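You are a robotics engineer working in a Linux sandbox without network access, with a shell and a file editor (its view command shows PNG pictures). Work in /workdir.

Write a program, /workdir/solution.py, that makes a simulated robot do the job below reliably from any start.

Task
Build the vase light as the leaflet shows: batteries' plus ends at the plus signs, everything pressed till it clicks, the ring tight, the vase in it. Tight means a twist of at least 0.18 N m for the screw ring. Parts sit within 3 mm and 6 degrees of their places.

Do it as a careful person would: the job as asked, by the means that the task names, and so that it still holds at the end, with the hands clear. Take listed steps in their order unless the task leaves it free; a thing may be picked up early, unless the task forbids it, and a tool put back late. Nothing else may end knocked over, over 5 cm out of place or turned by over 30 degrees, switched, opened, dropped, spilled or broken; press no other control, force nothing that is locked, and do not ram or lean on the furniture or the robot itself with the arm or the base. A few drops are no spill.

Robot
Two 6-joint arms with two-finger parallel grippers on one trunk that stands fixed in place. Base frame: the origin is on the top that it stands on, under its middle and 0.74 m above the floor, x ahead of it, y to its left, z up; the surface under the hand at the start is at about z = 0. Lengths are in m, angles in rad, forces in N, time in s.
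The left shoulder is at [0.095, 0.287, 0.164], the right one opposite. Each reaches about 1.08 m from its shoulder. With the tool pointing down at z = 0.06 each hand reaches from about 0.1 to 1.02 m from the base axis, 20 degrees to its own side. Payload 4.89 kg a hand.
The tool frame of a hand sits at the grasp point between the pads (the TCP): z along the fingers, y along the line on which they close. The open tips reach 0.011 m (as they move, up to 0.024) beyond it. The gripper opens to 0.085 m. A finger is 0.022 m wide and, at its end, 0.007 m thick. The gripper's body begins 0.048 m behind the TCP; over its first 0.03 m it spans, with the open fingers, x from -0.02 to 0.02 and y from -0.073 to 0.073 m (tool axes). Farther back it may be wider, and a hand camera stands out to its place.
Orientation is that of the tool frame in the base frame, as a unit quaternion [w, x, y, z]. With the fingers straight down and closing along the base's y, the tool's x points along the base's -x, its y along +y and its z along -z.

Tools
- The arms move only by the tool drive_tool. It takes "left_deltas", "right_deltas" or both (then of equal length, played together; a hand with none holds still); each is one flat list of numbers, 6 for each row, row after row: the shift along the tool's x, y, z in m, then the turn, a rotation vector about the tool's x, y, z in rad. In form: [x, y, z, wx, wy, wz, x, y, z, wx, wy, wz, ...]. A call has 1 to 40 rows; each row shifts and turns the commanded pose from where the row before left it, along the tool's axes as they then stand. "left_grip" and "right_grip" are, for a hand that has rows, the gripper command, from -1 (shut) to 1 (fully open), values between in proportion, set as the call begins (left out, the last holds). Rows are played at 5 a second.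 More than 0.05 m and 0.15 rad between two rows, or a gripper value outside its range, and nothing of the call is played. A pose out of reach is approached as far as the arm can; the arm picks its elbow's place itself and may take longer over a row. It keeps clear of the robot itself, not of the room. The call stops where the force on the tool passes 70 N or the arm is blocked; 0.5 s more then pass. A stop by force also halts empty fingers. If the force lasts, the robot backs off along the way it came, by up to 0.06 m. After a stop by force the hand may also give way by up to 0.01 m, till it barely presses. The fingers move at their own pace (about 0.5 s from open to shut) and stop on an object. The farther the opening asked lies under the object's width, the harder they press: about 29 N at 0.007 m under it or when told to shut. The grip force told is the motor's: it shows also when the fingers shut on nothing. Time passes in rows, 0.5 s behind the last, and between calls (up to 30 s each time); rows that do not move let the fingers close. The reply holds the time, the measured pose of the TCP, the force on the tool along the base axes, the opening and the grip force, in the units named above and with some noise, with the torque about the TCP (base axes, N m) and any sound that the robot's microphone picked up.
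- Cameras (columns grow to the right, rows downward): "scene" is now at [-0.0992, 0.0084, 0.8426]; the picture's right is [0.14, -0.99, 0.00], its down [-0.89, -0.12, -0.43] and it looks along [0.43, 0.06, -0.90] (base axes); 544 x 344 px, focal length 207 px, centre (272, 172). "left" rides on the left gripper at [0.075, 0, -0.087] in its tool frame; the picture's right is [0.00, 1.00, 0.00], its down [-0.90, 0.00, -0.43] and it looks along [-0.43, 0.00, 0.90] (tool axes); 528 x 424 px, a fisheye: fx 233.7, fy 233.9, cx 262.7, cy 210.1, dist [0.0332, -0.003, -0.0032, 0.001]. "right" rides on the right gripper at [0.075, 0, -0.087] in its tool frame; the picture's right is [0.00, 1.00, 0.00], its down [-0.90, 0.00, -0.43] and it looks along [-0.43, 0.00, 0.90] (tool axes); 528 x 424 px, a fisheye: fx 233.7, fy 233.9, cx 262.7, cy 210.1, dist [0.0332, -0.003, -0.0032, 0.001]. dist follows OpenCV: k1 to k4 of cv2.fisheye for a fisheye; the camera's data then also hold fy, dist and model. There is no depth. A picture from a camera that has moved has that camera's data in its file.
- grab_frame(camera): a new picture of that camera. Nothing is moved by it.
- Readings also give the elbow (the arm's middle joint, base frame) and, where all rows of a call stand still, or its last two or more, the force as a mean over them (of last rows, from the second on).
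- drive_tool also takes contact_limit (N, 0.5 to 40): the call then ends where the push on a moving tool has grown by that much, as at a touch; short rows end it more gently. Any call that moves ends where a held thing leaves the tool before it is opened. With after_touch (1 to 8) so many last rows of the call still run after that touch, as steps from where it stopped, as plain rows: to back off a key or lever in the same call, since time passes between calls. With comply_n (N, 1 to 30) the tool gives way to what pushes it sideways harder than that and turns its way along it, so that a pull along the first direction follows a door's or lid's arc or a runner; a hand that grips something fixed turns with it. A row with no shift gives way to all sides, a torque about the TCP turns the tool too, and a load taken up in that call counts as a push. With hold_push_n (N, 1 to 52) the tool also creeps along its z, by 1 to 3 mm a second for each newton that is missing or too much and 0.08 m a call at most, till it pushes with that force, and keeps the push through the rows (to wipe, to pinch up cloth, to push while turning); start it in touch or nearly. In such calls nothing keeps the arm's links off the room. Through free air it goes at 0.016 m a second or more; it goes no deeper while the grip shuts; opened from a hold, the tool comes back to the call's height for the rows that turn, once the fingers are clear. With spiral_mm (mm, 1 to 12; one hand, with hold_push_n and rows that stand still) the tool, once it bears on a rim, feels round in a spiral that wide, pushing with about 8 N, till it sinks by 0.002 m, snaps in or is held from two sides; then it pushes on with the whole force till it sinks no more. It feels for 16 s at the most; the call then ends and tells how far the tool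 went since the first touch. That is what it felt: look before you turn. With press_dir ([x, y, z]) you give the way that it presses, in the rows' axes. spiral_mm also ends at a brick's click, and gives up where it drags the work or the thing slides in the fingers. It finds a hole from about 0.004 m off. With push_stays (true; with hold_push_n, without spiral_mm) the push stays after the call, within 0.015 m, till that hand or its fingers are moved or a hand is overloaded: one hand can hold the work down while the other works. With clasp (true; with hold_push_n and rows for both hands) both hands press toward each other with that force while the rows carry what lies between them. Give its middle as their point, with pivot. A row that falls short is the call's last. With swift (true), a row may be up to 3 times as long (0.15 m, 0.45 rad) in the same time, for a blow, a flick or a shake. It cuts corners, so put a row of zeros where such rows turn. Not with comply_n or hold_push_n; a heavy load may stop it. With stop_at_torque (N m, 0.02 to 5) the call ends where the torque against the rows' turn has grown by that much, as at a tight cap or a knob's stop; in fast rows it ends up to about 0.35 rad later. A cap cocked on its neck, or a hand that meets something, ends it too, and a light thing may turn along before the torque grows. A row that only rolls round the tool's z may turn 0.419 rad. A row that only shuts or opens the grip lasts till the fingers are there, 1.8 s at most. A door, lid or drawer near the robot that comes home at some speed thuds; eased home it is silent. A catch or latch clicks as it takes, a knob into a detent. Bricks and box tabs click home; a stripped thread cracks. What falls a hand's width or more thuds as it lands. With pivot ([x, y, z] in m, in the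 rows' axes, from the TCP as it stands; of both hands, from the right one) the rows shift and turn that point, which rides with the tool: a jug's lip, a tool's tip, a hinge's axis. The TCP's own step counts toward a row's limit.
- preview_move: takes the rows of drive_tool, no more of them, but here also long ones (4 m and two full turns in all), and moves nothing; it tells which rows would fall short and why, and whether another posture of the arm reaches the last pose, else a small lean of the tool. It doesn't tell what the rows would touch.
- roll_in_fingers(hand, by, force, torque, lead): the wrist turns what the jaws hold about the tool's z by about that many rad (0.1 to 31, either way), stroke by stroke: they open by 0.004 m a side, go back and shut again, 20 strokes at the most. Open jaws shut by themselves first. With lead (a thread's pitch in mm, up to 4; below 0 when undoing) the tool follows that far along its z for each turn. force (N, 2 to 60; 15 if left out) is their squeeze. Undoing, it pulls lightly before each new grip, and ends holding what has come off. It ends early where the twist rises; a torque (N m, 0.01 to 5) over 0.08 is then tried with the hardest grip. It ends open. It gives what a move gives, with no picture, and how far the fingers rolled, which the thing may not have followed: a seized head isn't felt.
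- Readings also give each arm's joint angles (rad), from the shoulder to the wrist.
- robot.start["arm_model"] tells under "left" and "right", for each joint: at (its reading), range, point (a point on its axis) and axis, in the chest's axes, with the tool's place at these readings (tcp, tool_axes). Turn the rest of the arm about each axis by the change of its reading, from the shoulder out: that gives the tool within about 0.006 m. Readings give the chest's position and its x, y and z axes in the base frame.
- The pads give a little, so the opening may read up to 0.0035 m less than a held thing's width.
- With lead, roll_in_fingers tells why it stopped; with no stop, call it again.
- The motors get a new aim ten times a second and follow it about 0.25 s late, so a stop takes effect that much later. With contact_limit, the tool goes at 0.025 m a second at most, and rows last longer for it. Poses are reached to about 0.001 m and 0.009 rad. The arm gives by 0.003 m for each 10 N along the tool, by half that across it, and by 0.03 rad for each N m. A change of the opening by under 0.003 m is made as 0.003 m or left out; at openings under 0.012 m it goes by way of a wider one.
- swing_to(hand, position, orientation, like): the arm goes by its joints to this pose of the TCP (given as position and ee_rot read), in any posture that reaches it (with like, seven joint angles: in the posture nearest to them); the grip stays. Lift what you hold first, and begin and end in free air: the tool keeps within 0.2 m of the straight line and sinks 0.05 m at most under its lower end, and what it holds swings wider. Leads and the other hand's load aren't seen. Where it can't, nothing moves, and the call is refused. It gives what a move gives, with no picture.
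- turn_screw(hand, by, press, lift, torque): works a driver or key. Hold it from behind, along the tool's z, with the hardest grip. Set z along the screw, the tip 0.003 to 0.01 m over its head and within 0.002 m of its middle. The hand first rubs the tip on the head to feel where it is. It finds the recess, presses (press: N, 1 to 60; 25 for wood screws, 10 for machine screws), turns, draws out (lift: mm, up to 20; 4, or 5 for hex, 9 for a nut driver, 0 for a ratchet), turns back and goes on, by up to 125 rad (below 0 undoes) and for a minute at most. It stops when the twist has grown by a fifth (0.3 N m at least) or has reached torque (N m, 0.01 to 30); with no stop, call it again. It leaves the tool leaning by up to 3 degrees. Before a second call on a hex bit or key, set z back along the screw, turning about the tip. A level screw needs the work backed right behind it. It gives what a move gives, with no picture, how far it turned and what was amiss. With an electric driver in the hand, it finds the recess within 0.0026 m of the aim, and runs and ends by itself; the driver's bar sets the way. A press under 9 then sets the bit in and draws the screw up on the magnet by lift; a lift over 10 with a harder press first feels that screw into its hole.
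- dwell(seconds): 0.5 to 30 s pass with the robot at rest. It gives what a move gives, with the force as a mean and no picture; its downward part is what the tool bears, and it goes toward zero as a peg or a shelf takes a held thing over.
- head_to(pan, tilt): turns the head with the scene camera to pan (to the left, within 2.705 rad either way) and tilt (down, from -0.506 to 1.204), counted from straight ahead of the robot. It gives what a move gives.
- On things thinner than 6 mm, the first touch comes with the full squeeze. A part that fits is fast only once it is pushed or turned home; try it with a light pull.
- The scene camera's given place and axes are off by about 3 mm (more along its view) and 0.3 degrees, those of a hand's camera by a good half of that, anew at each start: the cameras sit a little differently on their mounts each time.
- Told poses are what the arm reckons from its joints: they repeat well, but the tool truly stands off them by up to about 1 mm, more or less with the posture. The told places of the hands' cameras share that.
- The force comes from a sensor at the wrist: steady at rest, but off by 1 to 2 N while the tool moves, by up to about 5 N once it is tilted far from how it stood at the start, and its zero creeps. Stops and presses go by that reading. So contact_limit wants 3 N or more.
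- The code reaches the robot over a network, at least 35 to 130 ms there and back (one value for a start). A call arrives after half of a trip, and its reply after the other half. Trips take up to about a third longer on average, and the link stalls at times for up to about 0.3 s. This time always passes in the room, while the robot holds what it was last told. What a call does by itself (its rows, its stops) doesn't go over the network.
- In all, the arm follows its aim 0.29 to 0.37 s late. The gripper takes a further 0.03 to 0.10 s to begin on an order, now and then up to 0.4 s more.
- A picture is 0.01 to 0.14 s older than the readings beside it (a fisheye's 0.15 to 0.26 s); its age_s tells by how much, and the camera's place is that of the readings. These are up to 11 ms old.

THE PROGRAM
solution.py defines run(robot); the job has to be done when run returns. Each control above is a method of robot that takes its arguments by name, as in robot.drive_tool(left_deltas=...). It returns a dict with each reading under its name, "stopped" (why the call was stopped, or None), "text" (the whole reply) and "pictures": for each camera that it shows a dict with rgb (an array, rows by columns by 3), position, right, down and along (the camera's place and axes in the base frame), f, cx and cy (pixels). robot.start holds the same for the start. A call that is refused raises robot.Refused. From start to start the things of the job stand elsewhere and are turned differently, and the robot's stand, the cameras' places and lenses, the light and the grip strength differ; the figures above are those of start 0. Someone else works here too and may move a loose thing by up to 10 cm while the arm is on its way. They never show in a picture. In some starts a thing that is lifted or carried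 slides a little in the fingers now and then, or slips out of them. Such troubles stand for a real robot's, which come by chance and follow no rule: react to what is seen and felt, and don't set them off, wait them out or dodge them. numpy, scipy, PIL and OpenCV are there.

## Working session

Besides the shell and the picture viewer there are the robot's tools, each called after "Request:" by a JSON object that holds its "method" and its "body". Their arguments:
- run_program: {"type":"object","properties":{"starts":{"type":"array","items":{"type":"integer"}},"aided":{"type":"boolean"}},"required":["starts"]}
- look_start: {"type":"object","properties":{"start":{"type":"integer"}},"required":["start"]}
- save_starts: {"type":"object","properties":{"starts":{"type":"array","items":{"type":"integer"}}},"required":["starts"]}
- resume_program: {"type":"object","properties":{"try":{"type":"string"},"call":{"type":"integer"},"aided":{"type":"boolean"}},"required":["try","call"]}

Start 0 reads:
t: 0.0
left_position: [0.5028, 0.3991, 0.2959]
left_ee_rot: [0.0, 0.0, 1.0, 0.0]
left_contact_force: [0.0, 0.0, 0.0]
left_moment: [0.0, 0.0, 0.0]
left_gripper_width: 0.085
left_grasp_force: 0.1
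left_joint angles: [-0.26, -0.157, 0.0, 1.845, 1.688, 1.571, -0.26]
left_elbow: [-0.0019, 0.3961, 0.5841]
right_position: [0.5546, -0.0888, 0.3295]
right_ee_rot: [0.0, 0.001, 1.0, 0.0]
right_contact_force: [0.0, 0.0, 0.0]
right_moment: [0.0, 0.0, 0.0]
right_gripper_width: 0.085
right_grasp_force: 0.0
right_joint angles: [0.363, 0.209, 0.0, 1.384, 1.592, 1.571, 0.365]
right_elbow: [0.14, -0.3818, 0.58]
chest position: [0.0001, -0.0, 0.1641]
chest axes: [[1.0, 0.0, 0.0], [0.0, 1.0, 0.0], [0.0, 0.0, 1.0]]
head pan, tilt: [0.138, 1.126]
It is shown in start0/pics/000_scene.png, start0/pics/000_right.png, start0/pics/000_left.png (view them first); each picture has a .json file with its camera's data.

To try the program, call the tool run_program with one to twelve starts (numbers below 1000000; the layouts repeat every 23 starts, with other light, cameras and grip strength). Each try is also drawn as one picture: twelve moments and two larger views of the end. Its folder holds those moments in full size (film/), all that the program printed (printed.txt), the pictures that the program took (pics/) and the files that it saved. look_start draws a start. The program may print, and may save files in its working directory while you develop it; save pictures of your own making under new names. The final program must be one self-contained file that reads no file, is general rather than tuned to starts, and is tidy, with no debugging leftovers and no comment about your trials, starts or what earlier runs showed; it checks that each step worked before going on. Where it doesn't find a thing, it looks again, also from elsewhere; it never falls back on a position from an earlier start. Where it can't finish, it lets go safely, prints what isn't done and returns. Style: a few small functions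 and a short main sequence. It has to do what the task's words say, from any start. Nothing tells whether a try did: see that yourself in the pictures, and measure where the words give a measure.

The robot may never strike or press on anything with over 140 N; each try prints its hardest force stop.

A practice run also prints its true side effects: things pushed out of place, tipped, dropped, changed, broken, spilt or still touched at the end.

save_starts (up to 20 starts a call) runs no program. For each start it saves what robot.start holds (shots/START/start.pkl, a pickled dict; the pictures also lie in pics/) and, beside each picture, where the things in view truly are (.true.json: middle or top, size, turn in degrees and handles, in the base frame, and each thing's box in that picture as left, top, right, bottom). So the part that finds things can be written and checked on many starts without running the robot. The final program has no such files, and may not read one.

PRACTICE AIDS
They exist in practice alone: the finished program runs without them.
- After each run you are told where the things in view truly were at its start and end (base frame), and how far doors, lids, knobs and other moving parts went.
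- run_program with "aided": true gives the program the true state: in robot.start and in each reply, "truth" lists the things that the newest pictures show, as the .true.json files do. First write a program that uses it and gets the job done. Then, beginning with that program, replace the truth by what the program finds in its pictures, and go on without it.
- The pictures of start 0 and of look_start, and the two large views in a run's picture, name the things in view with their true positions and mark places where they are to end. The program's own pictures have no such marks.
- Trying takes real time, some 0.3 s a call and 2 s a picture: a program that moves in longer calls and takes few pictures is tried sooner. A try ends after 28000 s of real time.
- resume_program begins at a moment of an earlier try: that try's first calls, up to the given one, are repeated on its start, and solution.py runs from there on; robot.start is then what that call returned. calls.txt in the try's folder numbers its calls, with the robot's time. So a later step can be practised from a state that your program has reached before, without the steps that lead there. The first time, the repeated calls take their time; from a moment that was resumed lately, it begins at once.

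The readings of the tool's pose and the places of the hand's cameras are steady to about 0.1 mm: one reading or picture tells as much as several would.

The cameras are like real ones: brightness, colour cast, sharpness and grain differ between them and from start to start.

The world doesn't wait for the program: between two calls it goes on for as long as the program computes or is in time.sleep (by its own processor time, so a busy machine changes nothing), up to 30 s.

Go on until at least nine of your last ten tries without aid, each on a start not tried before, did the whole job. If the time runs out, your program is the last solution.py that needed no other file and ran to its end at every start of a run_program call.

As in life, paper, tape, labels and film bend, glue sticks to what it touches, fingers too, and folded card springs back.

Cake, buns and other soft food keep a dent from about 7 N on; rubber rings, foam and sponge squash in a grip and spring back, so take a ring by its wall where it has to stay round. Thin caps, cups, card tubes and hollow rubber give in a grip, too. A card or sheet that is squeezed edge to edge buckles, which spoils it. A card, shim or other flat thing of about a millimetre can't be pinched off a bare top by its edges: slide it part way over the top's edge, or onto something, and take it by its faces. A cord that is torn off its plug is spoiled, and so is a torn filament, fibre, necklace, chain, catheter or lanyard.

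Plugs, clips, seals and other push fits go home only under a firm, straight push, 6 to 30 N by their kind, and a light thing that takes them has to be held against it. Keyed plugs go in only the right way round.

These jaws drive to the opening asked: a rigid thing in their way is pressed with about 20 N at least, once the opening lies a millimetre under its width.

```bash
cd /workdir; ls -laR . | head -50; cat start0/pics/*.json; nproc; python3 -c "import numpy, scipy, cv2, PIL; print(numpy.__version__, scipy.__version__, cv2.__version__, PIL.__version__)"
```

```text
.:
total 16
drwxr-xr-x  4 agent agent 4096 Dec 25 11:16 .
drwxr-xr-x 22 root  root  4096 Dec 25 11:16 ..
drwxr-xr-x  2 agent agent 4096 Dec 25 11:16 pics
drwxr-xr-x  3 agent agent 4096 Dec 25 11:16 start0

./pics:
total 8
drwxr-xr-x 2 agent agent 4096 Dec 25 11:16 .
drwxr-xr-x 4 agent agent 4096 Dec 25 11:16 ..

./start0:
total 12
drwxr-xr-x 3 agent agent 4096 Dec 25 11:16 .
drwxr-xr-x 4 agent agent 4096 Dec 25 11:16 ..
drwxr-xr-x 2 agent agent 4096 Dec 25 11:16 pics

./start0/pics:
total 980
drwxr-xr-x 2 agent agent   4096 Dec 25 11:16 .
drwxr-xr-x 3 agent agent   4096 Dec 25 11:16 ..
-rw-r--r-- 1 agent agent    269 Jan  1  1970 000_left.json
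-rw-r--r-- 1 agent agent 346025 Jan  1  1970 000_left.png
-rw-r--r-- 1 agent agent    273 Jan  1  1970 000_right.json
-rw-r--r-- 1 agent agent 361329 Jan  1  1970 000_right.png
-rw-r--r-- 1 agent agent    198 Jan  1  1970 000_scene.json
-rw-r--r-- 1 agent agent 267179 Jan  1  1970 000_scene.png
{"position": [0.4279, 0.3985, 0.3824], "right": [0.0001, 1.0, -0.0003], "down": [0.9026, -0.0, 0.4306], "along": [0.4306, -0.0003, -0.9026], "f": 233.7, "cx": 262.7, "cy": 210.1, "fy": 233.9, "dist": [0.0332, -0.003, -0.0032, 0.001], "model": "fisheye", "age_s": 0.176}{"position": [0.4798, -0.0885, 0.4162], "right": [0.0012, 1.0, -0.0007], "down": [0.9023, -0.0008, 0.4312], "along": [0.4312, -0.0012, -0.9023], "f": 233.7, "cx": 262.7, "cy": 210.1, "fy": 233.9, "dist": [0.0332, -0.003, -0.0032, 0.001], "model": "fisheye", "age_s": 0.215}{"position": [-0.0992, 0.0084, 0.8426], "right": [0.1371, -0.9906, 0.0], "down": [-0.8938, -0.1237, -0.4311], "along": [0.427, 0.0591, -0.9023], "f": 207.1, "cx": 272.0, "cy": 172.0, "age_s": 0.054}2
2.3.5 1.16.1 4.12.0 12.3.0
```

View /workdir/start0/pics/000_scene.png

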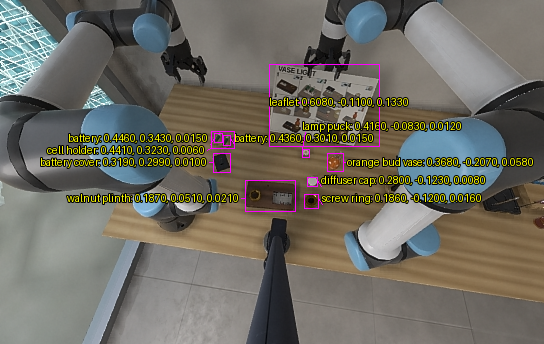

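View /workdir/start0/pics/000_right.png

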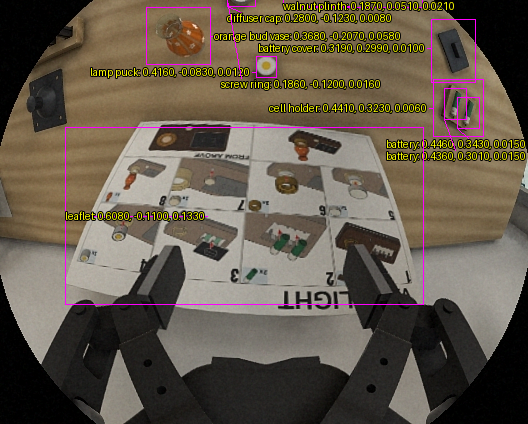

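View /workdir/start0/pics/000_left.png

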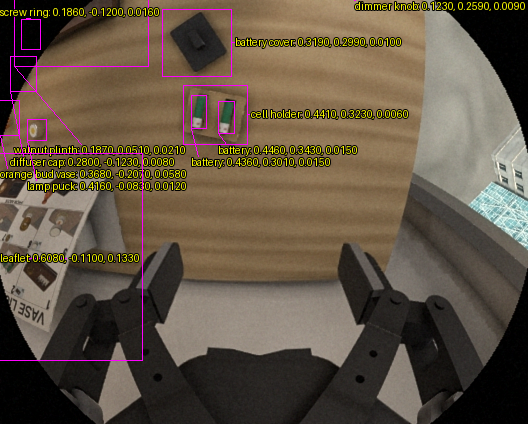

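Request:
{"method": "save_starts", "body": {"starts": [0,1,2,3,4,5,6,7,8,9,10,11,12,13,14,15,16,17,18,19]}}

```text
shots/0: start.pkl, pics/000_scene.true.json, pics/000_right.true.json, pics/000_left.true.json
shots/1: start.pkl, pics/000_scene.true.json, pics/000_right.true.json, pics/000_left.true.json
shots/2: start.pkl, pics/000_scene.true.json, pics/000_right.true.json, pics/000_left.true.json
shots/3: start.pkl, pics/000_scene.true.json, pics/000_right.true.json, pics/000_left.true.json
shots/4: start.pkl, pics/000_scene.true.json, pics/000_right.true.json, pics/000_left.true.json
shots/5: start.pkl, pics/000_scene.true.json, pics/000_right.true.json, pics/000_left.true.json
shots/6: start.pkl, pics/000_scene.true.json, pics/000_right.true.json, pics/000_left.true.json
shots/7: start.pkl, pics/000_scene.true.json, pics/000_right.true.json, pics/000_left.true.json
shots/8: start.pkl, pics/000_scene.true.json, pics/000_right.true.json, pics/000_left.true.json
shots/9: start.pkl, pics/000_scene.true.json, pics/000_right.true.json, pics/000_left.true.json
shots/10: start.pkl, pics/000_scene.true.json, pics/000_right.true.json, pics/000_left.true.json
shots/11: start.pkl, pics/000_scene.true.json, pics/000_right.true.json, pics/000_left.true.json
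shots/12: start.pkl, pics/000_scene.true.json, pics/000_right.true.json, pics/000_left.true.json
shots/13: start.pkl, pics/000_scene.true.json, pics/000_right.true.json, pics/000_left.true.json
shots/14: start.pkl, pics/000_scene.true.json, pics/000_right.true.json, pics/000_left.true.json
shots/15: start.pkl, pics/000_scene.true.json, pics/000_right.true.json, pics/000_left.true.json
shots/16: start.pkl, pics/000_scene.true.json, pics/000_right.true.json, pics/000_left.true.json
shots/17: start.pkl, pics/000_scene.true.json, pics/000_right.true.json, pics/000_left.true.json
shots/18: start.pkl, pics/000_scene.true.json, pics/000_right.true.json, pics/000_left.true.json
shots/19: start.pkl, pics/000_scene.true.json, pics/000_right.true.json, pics/000_left.true.json
```

Request:
{"method": "look_start", "body": {"start": 1}}

```text
t: 0.0
left_position: [0.3878, -0.0281, 0.3312]
left_ee_rot: [0.0, 0.0, 1.0, 0.0]
left_contact_force: [0.0, 0.0, 0.0]
left_moment: [0.0, 0.0, 0.0]
left_gripper_width: 0.0852
left_grasp_force: 0.0
left_joint angles: [0.696, 0.11, 0.0, 1.494, 1.604, 1.571, 0.696]
left_elbow: [0.091, 0.385, 0.586]
right_position: [0.381, -0.4703, 0.2698]
right_ee_rot: [0.0, 0.0, 1.0, 0.0]
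right_contact_force: [0.0, 0.0, 0.0]
right_moment: [0.0, 0.0, 0.0]
right_gripper_width: 0.0852
right_grasp_force: 0.1
right_joint angles: [-0.581, -0.476, 0.0, 2.122, 1.648, 1.571, -0.581]
right_elbow: [-0.0989, -0.307, 0.5422]
chest position: [-0.0003, -0.0001, 0.1639]
chest axes: [[1.0, 0.0, 0.0], [0.0, 1.0, 0.0], [0.0, 0.0, 1.0]]
head pan, tilt: [-0.305, 1.134]
pictures: runs/002_start1/pics/000_scene.png, runs/002_start1/pics/000_right.png, runs/002_start1/pics/000_left.png
```

Request:
{"method": "save_starts", "body": {"starts": [20,21,22,23,24,25,26,27,28,29,30,31,32,33,34,35,36,37,38,39]}}

```text
shots/20: start.pkl, pics/000_scene.true.json, pics/000_right.true.json, pics/000_left.true.json
shots/21: start.pkl, pics/000_scene.true.json, pics/000_right.true.json, pics/000_left.true.json
shots/22: start.pkl, pics/000_scene.true.json, pics/000_right.true.json, pics/000_left.true.json
shots/23: start.pkl, pics/000_scene.true.json, pics/000_right.true.json, pics/000_left.true.json
shots/24: start.pkl, pics/000_scene.true.json, pics/000_right.true.json, pics/000_left.true.json
shots/25: start.pkl, pics/000_scene.true.json, pics/000_right.true.json, pics/000_left.true.json
shots/26: start.pkl, pics/000_scene.true.json, pics/000_right.true.json, pics/000_left.true.json
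shots/27: start.pkl, pics/000_scene.true.json, pics/000_right.true.json, pics/000_left.true.json
shots/28: start.pkl, pics/000_scene.true.json, pics/000_right.true.json, pics/000_left.true.json
shots/29: start.pkl, pics/000_scene.true.json, pics/000_right.true.json, pics/000_left.true.json
shots/30: start.pkl, pics/000_scene.true.json, pics/000_right.true.json, pics/000_left.true.json
shots/31: start.pkl, pics/000_scene.true.json, pics/000_right.true.json, pics/000_left.true.json
shots/32: start.pkl, pics/000_scene.true.json, pics/000_right.true.json, pics/000_left.true.json
shots/33: start.pkl, pics/000_scene.true.json, pics/000_right.true.json, pics/000_left.true.json
shots/34: start.pkl, pics/000_scene.true.json, pics/000_right.true.json, pics/000_left.true.json
shots/35: start.pkl, pics/000_scene.true.json, pics/000_right.true.json, pics/000_left.true.json
shots/36: start.pkl, pics/000_scene.true.json, pics/000_right.true.json, pics/000_left.true.json
shots/37: start.pkl, pics/000_scene.true.json, pics/000_right.true.json, pics/000_left.true.json
shots/38: start.pkl, pics/000_scene.true.json, pics/000_right.true.json, pics/000_left.true.json
shots/39: start.pkl, pics/000_scene.true.json, pics/000_right.true.json, pics/000_left.true.json
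```

```bash
cd /workdir; ls shots/0 shots/0/pics; cat shots/0/pics/000_scene.true.json; echo; cat shots/0/pics/000_left.true.json; python3 -c "
import pickle
d=pickle.load(open('shots/0/start.pkl','rb'))
for k,v in d.items():
    if k=='pictures':
        for c,p in v.items(): print(c,{a:(b.shape if a=='rgb' else b) for a,b in p.items()})
    else: print(k,repr(v))
"
```

```text
shots/0:
pics
start.pkl

shots/0/pics:
000_left.json
000_left.png
000_left.true.json
000_right.json
000_right.png
000_right.true.json
000_scene.json
000_scene.png
000_scene.true.json
{"time_s": 0.0, "things": [{"name": "walnut plinth", "centre": [0.187, 0.051, 0.021], "size": [0.2, 0.11, 0.042], "yaw": 93.0, "tilt": 0, "foot_top_z": [0.0, 0.042], "box": [245, 180, 295, 211]}, {"name": "diffuser cap", "centre": [0.28, -0.123, 0.008], "size": [0.041, 0.041, 0.015], "yaw": -128.0, "tilt": 0, "foot_top_z": [0.0, 0.015], "box": [307, 177, 317, 186]}, {"name": "orange bud vase", "centre": [0.368, -0.207, 0.058], "size": [0.056, 0.056, 0.115], "yaw": -107.0, "tilt": 0, "foot_top_z": [0.0, 0.115], "box": [327, 153, 343, 171]}, {"name": "battery", "centre": [0.446, 0.343, 0.015], "size": [0.014, 0.05, 0.014], "yaw": -104.0, "tilt": 11, "foot_top_z": [0.007, 0.023], "box": [214, 133, 222, 142]}, {"name": "battery", "centre": [0.436, 0.301, 0.015], "size": [0.014, 0.05, 0.014], "yaw": -104.0, "tilt": 11, "foot_top_z": [0.007, 0.023], "box": [223, 135, 230, 145]}, {"name": "battery cover", "centre": [0.319, 0.299, 0.01], "size": [0.086, 0.061, 0.019], "yaw": 30.0, "tilt": 0, "foot_top_z": [0.0, 0.019], "box": [213, 153, 230, 172]}, {"name": "lamp puck", "centre": [0.416, -0.083, 0.012], "size": [0.032, 0.032, 0.023], "yaw": 98.0, "tilt": 0, "foot_top_z": [0.0, 0.023], "box": [302, 149, 309, 157]}, {"name":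 "screw ring", "centre": [0.186, -0.12, 0.016], "size": [0.056, 0.056, 0.032], "yaw": -94.0, "tilt": 0, "foot_top_z": [0.0, 0.032], "box": [304, 194, 318, 208]}, {"name": "dimmer knob", "centre": [0.123, 0.259, 0.009], "size": [0.022, 0.022, 0.017], "yaw": -167.0, "tilt": 0, "foot_top_z": [0.0, 0.017]}, {"name": "leaflet", "centre": [0.608, -0.11, 0.133], "size": [0.42, 0.193, 0.265], "yaw": -94.0, "tilt": 0, "foot_top_z": [0.0, 0.265], "box": [269, 64, 379, 146]}, {"name": "cell holder", "centre": [0.441, 0.323, 0.006], "size": [0.09, 0.072, 0.011], "yaw": -104.0, "tilt": 0, "foot_top_z": [0.0, 0.011], "box": [211, 131, 234, 148]}]}
{"time_s": 0.0, "things": [{"name": "walnut plinth", "centre": [0.187, 0.051, 0.021], "size": [0.2, 0.11, 0.042], "yaw": 93.0, "tilt": 0, "foot_top_z": [0.0, 0.042], "box": [14, -48, 148, 66]}, {"name": "diffuser cap", "centre": [0.28, -0.123, 0.008], "size": [0.041, 0.041, 0.015], "yaw": -128.0, "tilt": 0, "foot_top_z": [0.0, 0.015], "box": [10, 56, 36, 91]}, {"name": "orange bud vase", "centre": [0.368, -0.207, 0.058], "size": [0.056, 0.056, 0.115], "yaw": -107.0, "tilt": 0, "foot_top_z": [0.0, 0.115], "box": [-5, 100, 19, 135]}, {"name": "battery", "centre": [0.446, 0.343, 0.015], "size": [0.014, 0.05, 0.014], "yaw": -104.0, "tilt": 11, "foot_top_z": [0.007, 0.023], "box": [218, 101, 234, 133]}, {"name": "battery", "centre": [0.436, 0.301, 0.015], "size": [0.014, 0.05, 0.014], "yaw": -104.0, "tilt": 11, "foot_top_z": [0.007, 0.023], "box": [191, 95, 206, 128]}, {"name": "battery cover", "centre": [0.319, 0.299, 0.01], "size": [0.086, 0.061, 0.019], "yaw": 30.0, "tilt": 0, "foot_top_z": [0.0, 0.019], "box": [162, 9, 231, 76]}, {"name": "lamp puck", "centre": [0.416, -0.083, 0.012], "size": [0.032, 0.032, 0.023], "yaw": 98.0, "tilt": 0, "foot_top_z":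 [0.0, 0.023], "box": [27, 119, 46, 140]}, {"name": "screw ring", "centre": [0.186, -0.12, 0.016], "size": [0.056, 0.056, 0.032], "yaw": -94.0, "tilt": 0, "foot_top_z": [0.0, 0.032], "box": [21, 19, 40, 49]}, {"name": "dimmer knob", "centre": [0.123, 0.259, 0.009], "size": [0.022, 0.022, 0.017], "yaw": -167.0, "tilt": 0, "foot_top_z": [0.0, 0.017], "box": [167, -58, 188, -45]}, {"name": "leaflet", "centre": [0.608, -0.11, 0.133], "size": [0.42, 0.193, 0.265], "yaw": -94.0, "tilt": 0, "foot_top_z": [0.0, 0.265], "box": [-10, 153, 142, 360]}, {"name": "cell holder", "centre": [0.441, 0.323, 0.006], "size": [0.09, 0.072, 0.011], "yaw": -104.0, "tilt": 0, "foot_top_z": [0.0, 0.011], "box": [183, 85, 247, 144]}]}stopped None
text 't: 0.0\nleft_position: [0.5028, 0.3991, 0.2959]\nleft_ee_rot: [0.0, 0.0, 1.0, 0.0]\nleft_contact_force: [0.0, 0.0, 0.0]\nleft_moment: [0.0, 0.0, 0.0]\nleft_gripper_width: 0.085\nleft_grasp_force: 0.1\nleft_joint angles: [-0.26, -0.157, 0.0, 1.845, 1.688, 1.571, -0.26]\nleft_elbow: [-0.0019, 0.3961, 0.5841]\nright_position: [0.5546, -0.0888, 0.3295]\nright_ee_rot: [0.0, 0.001, 1.0, 0.0]\nright_contact_force: [0.0, 0.0, 0.0]\nright_moment: [0.0, 0.0, 0.0]\nright_gripper_width: 0.085\nright_grasp_force: 0.0\nright_joint angles: [0.363, 0.209, 0.0, 1.384, 1.592, 1.571, 0.365]\nright_elbow: [0.14, -0.3818, 0.58]\nchest position: [0.0001, -0.0, 0.1641]\nchest axes: [[1.0, 0.0, 0.0], [0.0, 1.0, 0.0], [0.0, 0.0, 1.0]]\nhead pan, tilt: [0.138, 1.126]'
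t 0.0
left_position [0.5028, 0.3991, 0.2959]
left_ee_rot [0.0, 0.0, 1.0, 0.0]
left_contact_force [0.0, 0.0, 0.0]
left_moment [0.0, 0.0, 0.0]
left_gripper_width 0.085
left_grasp_force 0.1
left_joint angles [-0.26, -0.157, 0.0, 1.845, 1.688, 1.571, -0.26]
left_elbow [-0.0019, 0.3961, 0.5841]
right_position [0.5546, -0.0888, 0.3295]
right_ee_rot [0.0, 0.001, 1.0, 0.0]
right_contact_force [0.0, 0.0, 0.0]
right_moment [0.0, 0.0, 0.0]
right_gripper_width 0.085
right_grasp_force 0.0
right_joint angles [0.363, 0.209, 0.0, 1.384, 1.592, 1.571, 0.365]
right_elbow [0.14, -0.3818, 0.58]
chest position [0.0001, -0.0, 0.1641]
chest axes [[1.0, 0.0, 0.0], [0.0, 1.0, 0.0], [0.0, 0.0, 1.0]]
head pan, tilt [0.138, 1.126]
scene {'position': array([-0.0992,  0.0084,  0.8426]), 'right': array([ 0.1371, -0.9906,  0.    ]), 'down': array([-0.8938, -0.1237, -0.4311]), 'along': array([ 0.427 ,  0.0591, -0.9023]), 'f': 207.1, 'cx': 272.0, 'cy': 172.0, 'age_s': 0.054, 'rgb': (344, 544, 3)}
right {'position': array([ 0.4798, -0.0885,  0.4162]), 'right': array([ 1.2e-03,  1.0e+00, -7.0e-04]), 'down': array([ 9.023e-01, -8.000e-04,  4.312e-01]), 'along': array([ 0.4312, -0.0012, -0.9023]), 'f': 233.7, 'cx': 262.7, 'cy': 210.1, 'fy': 233.9, 'dist': array([ 0.0332, -0.003 , -0.0032,  0.001 ]), 'model': 'fisheye', 'age_s': 0.215, 'rgb': (424, 528, 3)}
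left {'position': array([0.4279, 0.3985, 0.3824]), 'right': array([ 1.e-04,  1.e+00, -3.e-04]), 'down': array([ 0.9026, -0.    ,  0.4306]), 'along': array([ 4.306e-01, -3.000e-04, -9.026e-01]), 'f': 233.7, 'cx': 262.7, 'cy': 210.1, 'fy': 233.9, 'dist': array([ 0.0332, -0.003 , -0.0032,  0.001 ]), 'model': 'fisheye', 'age_s': 0.176, 'rgb': (424, 528, 3)}
arm_model {'left': {'at': [-0.25953, -0.15708, 0.0, 1.84464, 1.68704, 1.57115, -0.25953], 'range': [[-2.96706, 2.96706], [-1.65806, 1.95477], [0.0, 0.0], [0.03491, 2.86234], [-1.15192, 4.76475], [-2.96706, 2.96706], [-3.05433, 3.05433]], 'point': [[0.06, 0.42, 0.0], [0.0954, 0.2866, 0.0], [0.0954, 0.2866, 0.0], [-0.0024, 0.3962, 0.4198], [0.3739, 0.4961, 0.3741], [0.4064, 0.3733, 0.3741], [0.503, 0.399, 0.2741]], 'axis': [[0.0, 0.0, -1.0], [-0.2565, 0.9665, 0.0], [0.0, 0.0, 0.0], [-0.2565, 0.9665, 0.0], [0.2565, -0.9665, 0.0], [0.9665, 0.2565, -0.0005], [0.0006, -0.0002, 1.0]], 'slides': [False, False, False, False, False, False, False], 'tcp': [0.5029, 0.399, 0.132], 'tool_axes': [[-1.0, 0.0, 0.0006], [0.0, 1.0, 0.0002], [-0.0006, 0.0002, -1.0]]}, 'right': {'at': [0.36338, 0.20874, 0.0, 1.38335, 1.59191, 1.57149, 0.36425], 'range': [[-2.96706, 2.96706], [-1.65806, 1.95477], [0.0, 0.0], [0.03491, 2.86234], [-1.15192, 4.76475], [-2.96706, 2.96706], [-3.05433, 3.05433]], 'point': [[0.06, -0.42, 0.0], [0.011, -0.291, 0.0], [0.011, -0.291, 0.0], [0.1398, -0.3822, 0.4158], [0.5062, -0.2429, 0.4075], [0.461, -0.1242, 0.4075], [0.5545, -0.0887, 0.3075]], 'axis': [[0.0, 0.0, 1.0], [-0.3554, 0.9347, 0.0], [0.0, 0.0, 0.0], [-0.3554, 0.9347, 0.0], [0.3554, -0.9347, 0.0], [-0.9347, -0.3554, 0.0002], [0.0001, -0.0007, -1.0]], 'slides': [False, False, False, False, False, False, False], 'tcp': [0.5545, -0.0888, 0.1654], 'tool_axes': [[-1.0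, 0.0009, -0.0001], [0.0009, 1.0, -0.0007], [0.0001, -0.0007, -1.0]]}}
```

View /workdir/runs/002_start1/pics/000_scene.png

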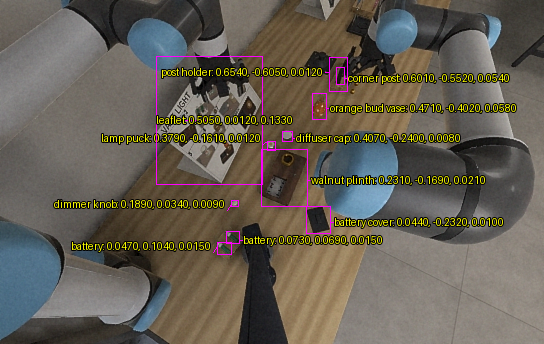

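View /workdir/runs/002_start1/pics/000_left.png

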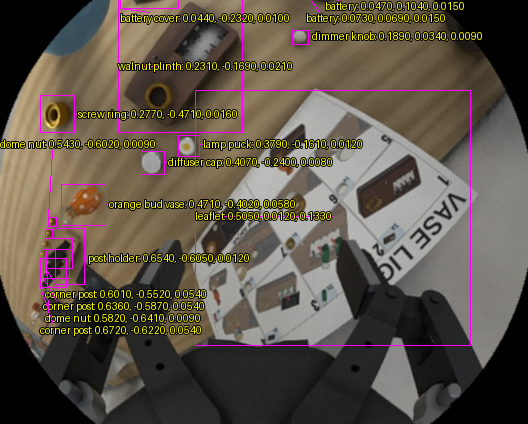

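```bash
cd /workdir; cat > tab.py <<'E'
import json,glob,pickle,sys
def truth(s):
    out=[]
    for c in ['scene','left','right']:
        for t in json.load(open(f'shots/{s}/pics/000_{c}.true.json'))['things']:
            if not any(o['name']==t['name'] and o['centre']==t['centre'] for o in out): out.append(t)
    return out
if __name__=='__main__':
  for s in range(int(sys.argv[1]),int(sys.argv[2])):
    d=pickle.load(open(f'shots/{s}/start.pkl','rb'))
    print('---',s,d['left_position'],d['right_position'],d['head pan, tilt'])
    for t in sorted(truth(s),key=lambda t:t['name']): print('  ',t['name'],t['centre'],t['size'],t['yaw'],t['tilt'] or '',{k:v for k,v in t.items() if k not in('name','centre','size','yaw','tilt','foot_top_z','box')} or '')
E
python3 tab.py 0 12
```

```text
--- 0 [0.5028, 0.3991, 0.2959] [0.5546, -0.0888, 0.3295] [0.138, 1.126]
   battery [0.446, 0.343, 0.015] [0.014, 0.05, 0.014] -104.0 11 
   battery [0.436, 0.301, 0.015] [0.014, 0.05, 0.014] -104.0 11 
   battery cover [0.319, 0.299, 0.01] [0.086, 0.061, 0.019] 30.0  
   cell holder [0.441, 0.323, 0.006] [0.09, 0.072, 0.011] -104.0  
   diffuser cap [0.28, -0.123, 0.008] [0.041, 0.041, 0.015] -128.0  
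   dimmer knob [0.123, 0.259, 0.009] [0.022, 0.022, 0.017] -167.0  
   lamp puck [0.416, -0.083, 0.012] [0.032, 0.032, 0.023] 98.0  
   leaflet [0.608, -0.11, 0.133] [0.42, 0.193, 0.265] -94.0  
   orange bud vase [0.368, -0.207, 0.058] [0.056, 0.056, 0.115] -107.0  
   screw ring [0.186, -0.12, 0.016] [0.056, 0.056, 0.032] -94.0  
   walnut plinth [0.187, 0.051, 0.021] [0.2, 0.11, 0.042] 93.0  
--- 1 [0.3878, -0.0281, 0.3312] [0.381, -0.4703, 0.2698] [-0.305, 1.134]
   battery [0.047, 0.104, 0.015] [0.014, 0.05, 0.014] -54.0 11 
   battery [0.073, 0.069, 0.015] [0.014, 0.05, 0.014] -54.0 11 
   battery cover [0.044, -0.232, 0.01] [0.086, 0.061, 0.019] -5.0  
   corner post [0.601, -0.552, 0.054] [0.018, 0.018, 0.092] -45.0  
   corner post [0.636, -0.587, 0.054] [0.018, 0.018, 0.092] -45.0  
   corner post [0.672, -0.622, 0.054] [0.018, 0.018, 0.092] -45.0  
   diffuser cap [0.407, -0.24, 0.008] [0.041, 0.041, 0.015] -170.0  
   dimmer knob [0.189, 0.034, 0.009] [0.022, 0.022, 0.017] 0.0  
   dome nut [0.543, -0.602, 0.009] [0.019, 0.019, 0.018] -45.0  
   dome nut [0.582, -0.641, 0.009] [0.019, 0.019, 0.018] -45.0  
   lamp puck [0.379, -0.161, 0.012] [0.032, 0.032, 0.023] -82.0  
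   leaflet [0.505, 0.012, 0.133] [0.42, 0.193, 0.265] -37.0  
   orange bud vase [0.471, -0.402, 0.058] [0.056, 0.056, 0.115] -171.0  
   post holder [0.654, -0.605, 0.012] [0.196, 0.06, 0.024] -45.0  
   screw ring [0.277, -0.471, 0.016] [0.056, 0.056, 0.032] -165.0  
   walnut plinth [0.231, -0.169, 0.021] [0.2, 0.11, 0.042] -40.0  
--- 2 [0.5258, 0.1959, 0.2789] [0.5705, -0.2599, 0.2851] [0.082, 1.171]
   battery [0.214, 0.216, 0.015] [0.014, 0.05, 0.014] -82.0 11 
   battery [0.22, 0.172, 0.015] [0.014, 0.05, 0.014] -82.0 11 
   battery cover [0.326, 0.136, 0.01] [0.086, 0.061, 0.019] 167.0  
   cell holder [0.217, 0.195, 0.006] [0.09, 0.072, 0.011] -82.0  
   lamp puck [0.33, -0.3, 0.012] [0.032, 0.032, 0.023] -126.0  
   leaflet [0.559, -0.285, 0.133] [0.42, 0.193, 0.265] -78.0  
   orange bud vase [0.355, -0.116, 0.058] [0.056, 0.056, 0.115] -180.0  
   screw ring [0.314, -0.369, 0.016] [0.056, 0.056, 0.032] -177.0  
   walnut plinth [0.179, -0.071, 0.021] [0.2, 0.11, 0.042] -161.0  
--- 3 [0.438, 0.5411, 0.2962] [0.4688, 0.0727, 0.2706] [0.873, 1.068]
   battery [0.581, 0.548, 0.015] [0.014, 0.05, 0.014] -116.0 11 
   battery [0.562, 0.508, 0.015] [0.014, 0.05, 0.014] -116.0 11 
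   battery cover [0.32, 0.469, 0.01] [0.086, 0.061, 0.019] 126.0  
   cell holder [0.572, 0.529, 0.006] [0.09, 0.072, 0.011] -116.0  
   diffuser cap [0.405, 0.142, 0.008] [0.041, 0.041, 0.015] 142.0  
   dimmer knob [0.404, 0.559, 0.009] [0.022, 0.022, 0.017] -18.0  
   lamp puck [0.313, 0.256, 0.012] [0.032, 0.032, 0.023] 126.0  
   leaflet [0.484, -0.04, 0.133] [0.42, 0.193, 0.265] -146.0  
   orange bud vase [0.213, 0.16, 0.058] [0.056, 0.056, 0.115] 147.0  
   screw ring [0.116, 0.076, 0.016] [0.056, 0.056, 0.032] 75.0  
   walnut plinth [0.5, 0.378, 0.021] [0.2, 0.11, 0.042] 144.0  
--- 4 [0.5113, 0.2312, 0.3403] [0.6212, -0.2497, 0.3358] [0.052, 1.166]
   battery [0.217, 0.249, 0.015] [0.014, 0.05, 0.014] -97.0 11 
   battery [0.212, 0.205, 0.015] [0.014, 0.05, 0.014] -97.0 11 
   battery cover [0.2, 0.428, 0.01] [0.086, 0.061, 0.019] -87.0  
   cell holder [0.215, 0.228, 0.006] [0.09, 0.072, 0.011] -97.0  
   diffuser cap [0.414, -0.172, 0.008] [0.041, 0.041, 0.015] 26.0  
   dimmer knob [0.325, 0.402, 0.009] [0.022, 0.022, 0.017] -62.0  
   lamp puck [0.211, 0.053, 0.012] [0.032, 0.032, 0.023] -147.0  
   leaflet [0.634, -0.122, 0.133] [0.42, 0.193, 0.265] -99.0  
   orange bud vase [0.393, -0.352, 0.058] [0.056, 0.056, 0.115] 9.0  
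   screw ring [0.05, -0.129, 0.016] [0.056, 0.056, 0.032] -169.0  
   walnut plinth [0.248, -0.095, 0.021] [0.2, 0.11, 0.042] -21.0  
--- 5 [0.3408, 0.5163, 0.3356] [0.5613, 0.0145, 0.3092] [0.485, 1.077]
   battery [0.429, 0.559, 0.015] [0.014, 0.05, 0.014] -110.0 11 
   battery [0.414, 0.517, 0.015] [0.014, 0.05, 0.014] -110.0 11 
   battery cover [0.242, 0.606, 0.01] [0.086, 0.061, 0.019] -4.0  
   cell holder [0.422, 0.539, 0.006] [0.09, 0.072, 0.011] -110.0  
   diffuser cap [0.316, 0.124, 0.008] [0.041, 0.041, 0.015] 101.0  
   dimmer knob [0.277, 0.493, 0.009] [0.022, 0.022, 0.017] -161.0  
   leaflet [0.612, 0.182, 0.133] [0.42, 0.193, 0.265] -77.0  
   orange bud vase [0.207, -0.108, 0.058] [0.056, 0.056, 0.115] 54.0  
   screw ring [0.128, 0.014, 0.016] [0.056, 0.056, 0.032] -178.0  
   walnut plinth [0.325, 0.311, 0.021] [0.2, 0.11, 0.042] -51.0  
--- 6 [0.2071, 0.9251, 0.254] [0.6533, -0.2818, 0.2721] [0.548, 1.091]
   battery [0.308, 0.66, 0.015] [0.014, 0.05, 0.014] -75.0 11 
   battery [0.319, 0.617, 0.015] [0.014, 0.05, 0.014] -75.0 11 
   battery cover [0.112, 0.628, 0.01] [0.086, 0.061, 0.019] 14.0  
   cell holder [0.313, 0.64, 0.006] [0.09, 0.072, 0.011] -75.0  
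   corner post [0.285, -0.265, 0.054] [0.018, 0.018, 0.092] -90.0  
   corner post [0.285, -0.315, 0.054] [0.018, 0.018, 0.092] -90.0  
   corner post [0.285, -0.215, 0.054] [0.018, 0.018, 0.092] -90.0  
   corner post [0.285, -0.165, 0.054] [0.018, 0.018, 0.092] -90.0  
   diffuser cap [0.058, 0.299, 0.008] [0.041, 0.041, 0.015] 121.0  
   dimmer knob [0.171, 0.772, 0.009] [0.022, 0.022, 0.017] -83.0  
   lamp puck [0.244, 0.195, 0.012] [0.032, 0.032, 0.023] -107.0  
   lantern roof [0.41, -0.27, 0.028] [0.124, 0.124, 0.055] -90.0  
   orange bud vase [0.212, 0.018, 0.058] [0.056, 0.056, 0.115] -68.0  
   screw ring [0.086, 0.145, 0.016] [0.056, 0.056, 0.032] 63.0  
   walnut plinth [0.23, 0.377, 0.021] [0.2, 0.11, 0.042] -138.0  
--- 7 [0.3865, 0.5339, 0.2704] [0.4733, 0.0379, 0.3097] [0.625, 1.112]
   battery [0.616, 0.538, 0.015] [0.014, 0.05, 0.014] -129.0 11 
   battery [0.588, 0.503, 0.015] [0.014, 0.05, 0.014] -129.0 11 
   battery cover [0.531, 0.331, 0.01] [0.086, 0.061, 0.019] -31.0  
   cell holder [0.603, 0.521, 0.006] [0.09, 0.072, 0.011] -129.0  
   diffuser cap [0.414, 0.176, 0.008] [0.041, 0.041, 0.015] 105.0  
   dimmer knob [0.41, 0.495, 0.009] [0.022, 0.022, 0.017] 143.0  
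   lamp puck [0.276, 0.043, 0.012] [0.032, 0.032, 0.023] 179.0  
   leaflet [0.506, 0.034, 0.133] [0.42, 0.193, 0.265] -128.0  
   orange bud vase [0.119, -0.05, 0.058] [0.056, 0.056, 0.115] -54.0  
   screw ring [0.112, 0.067, 0.016] [0.056, 0.056, 0.032] -85.0  
   walnut plinth [0.284, 0.398, 0.021] [0.2, 0.11, 0.042] -58.0  
--- 8 [0.5229, 0.2038, 0.3513] [0.5289, -0.3692, 0.2537] [0.019, 1.216]
   battery [0.336, 0.256, 0.015] [0.014, 0.05, 0.014] -93.0 11 
   battery [0.334, 0.212, 0.015] [0.014, 0.05, 0.014] -93.0 11 
   battery cover [0.221, 0.172, 0.01] [0.086, 0.061, 0.019] -110.0  
   cell holder [0.335, 0.235, 0.006] [0.09, 0.072, 0.011] -93.0  
   corner post [0.285, -0.615, 0.054] [0.018, 0.018, 0.092] -90.0  
   corner post [0.285, -0.665, 0.054] [0.018, 0.018, 0.092] -90.0  
   diffuser cap [0.298, -0.245, 0.008] [0.041, 0.041, 0.015] -106.0  
   dimmer knob [0.265, 0.34, 0.009] [0.022, 0.022, 0.017] 165.0  
   lamp puck [0.126, -0.232, 0.012] [0.032, 0.032, 0.023] -93.0  
   lantern roof [0.41, -0.72, 0.028] [0.124, 0.124, 0.055] -90.0  
   leaflet [0.624, -0.115, 0.133] [0.42, 0.193, 0.265] -98.0  
   orange bud vase [0.3, -0.402, 0.058] [0.056, 0.056, 0.115] -179.0  
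   screw ring [0.05, -0.172, 0.016] [0.056, 0.056, 0.032] -112.0  
   walnut plinth [0.192, -0.048, 0.021] [0.2, 0.11, 0.042] 95.0  
--- 9 [0.4697, 0.6418, 0.32] [0.4722, 0.0475, 0.2971] [0.981, 1.189]
   battery [0.562, 0.537, 0.015] [0.014, 0.05, 0.014] -112.0 11 
   battery [0.546, 0.496, 0.015] [0.014, 0.05, 0.014] -112.0 11 
   battery cover [0.291, 0.622, 0.01] [0.086, 0.061, 0.019] -86.0  
   cell holder [0.554, 0.518, 0.006] [0.09, 0.072, 0.011] -112.0  
   diffuser cap [0.263, 0.148, 0.008] [0.041, 0.041, 0.015] -89.0  
   dimmer knob [0.494, 0.424, 0.009] [0.022, 0.022, 0.017] -66.0  
   lamp puck [0.135, 0.264, 0.012] [0.032, 0.032, 0.023] -41.0  
   leaflet [0.503, -0.032, 0.133] [0.42, 0.193, 0.265] -140.0  
   orange bud vase [0.107, 0.117, 0.058] [0.056, 0.056, 0.115] 28.0  
   screw ring [0.026, 0.252, 0.016] [0.056, 0.056, 0.032] 161.0  
   walnut plinth [0.36, 0.372, 0.021] [0.2, 0.11, 0.042] 112.0  
--- 10 [0.4399, 0.4726, 0.3047] [0.4726, 0.0467, 0.2561] [0.525, 1.068]
   battery [0.618, 0.395, 0.015] [0.014, 0.05, 0.014] -144.0 11 
   battery [0.582, 0.37, 0.015] [0.014, 0.05, 0.014] -144.0 11 
   battery cover [0.612, 0.56, 0.01] [0.086, 0.061, 0.019] 152.0  
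   cell holder [0.601, 0.383, 0.006] [0.09, 0.072, 0.011] -144.0  
   diffuser cap [0.194, 0.365, 0.008] [0.041, 0.041, 0.015] -25.0  
   dimmer knob [0.301, 0.503, 0.009] [0.022, 0.022, 0.017] -23.0  
   lamp puck [0.032, 0.125, 0.012] [0.032, 0.032, 0.023] 8.0  
   leaflet [0.525, -0.01, 0.133] [0.42, 0.193, 0.265] -132.0  
   orange bud vase [0.282, 0.136, 0.058] [0.056, 0.056, 0.115] -24.0  
   screw ring [0.089, 0.273, 0.016] [0.056, 0.056, 0.032] -88.0  
   walnut plinth [0.397, 0.303, 0.021] [0.2, 0.11, 0.042] 16.0  
--- 11 [0.5419, 0.1473, 0.3335] [0.5721, -0.3321, 0.3037] [-0.112, 1.131]
   battery [0.357, 0.225, 0.015] [0.014, 0.05, 0.014] -86.0 11 
   battery [0.36, 0.181, 0.015] [0.014, 0.05, 0.014] -86.0 11 
   battery cover [0.196, 0.269, 0.01] [0.086, 0.061, 0.019] -11.0  
   cell holder [0.358, 0.204, 0.006] [0.09, 0.072, 0.011] -86.0  
   diffuser cap [0.353, -0.071, 0.008] [0.041, 0.041, 0.015] 121.0  
   dimmer knob [0.461, 0.063, 0.009] [0.022, 0.022, 0.017] -80.0  
   lamp puck [0.413, -0.187, 0.012] [0.032, 0.032, 0.023] -125.0  
   leaflet [0.605, -0.226, 0.133] [0.42, 0.193, 0.265] -91.0  
   orange bud vase [0.356, -0.31, 0.058] [0.056, 0.056, 0.115] 142.0  
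   screw ring [0.245, -0.477, 0.016] [0.056, 0.056, 0.032] -128.0  
   walnut plinth [0.183, -0.095, 0.021] [0.2, 0.11, 0.042] 29.0  
```

```bash
cd /workdir; python3 -c "
from PIL import Image
for k in range(2):
    W=Image.new('RGB',(544*3,344*4))
    for i in range(12):
        W.paste(Image.open(f'shots/{k*12+i}/pics/000_scene.png'),(544*(i%3),344*(i//3)))
    W.save(f'pics/sheet{k}.png')
"
```

```text
(no output)
```

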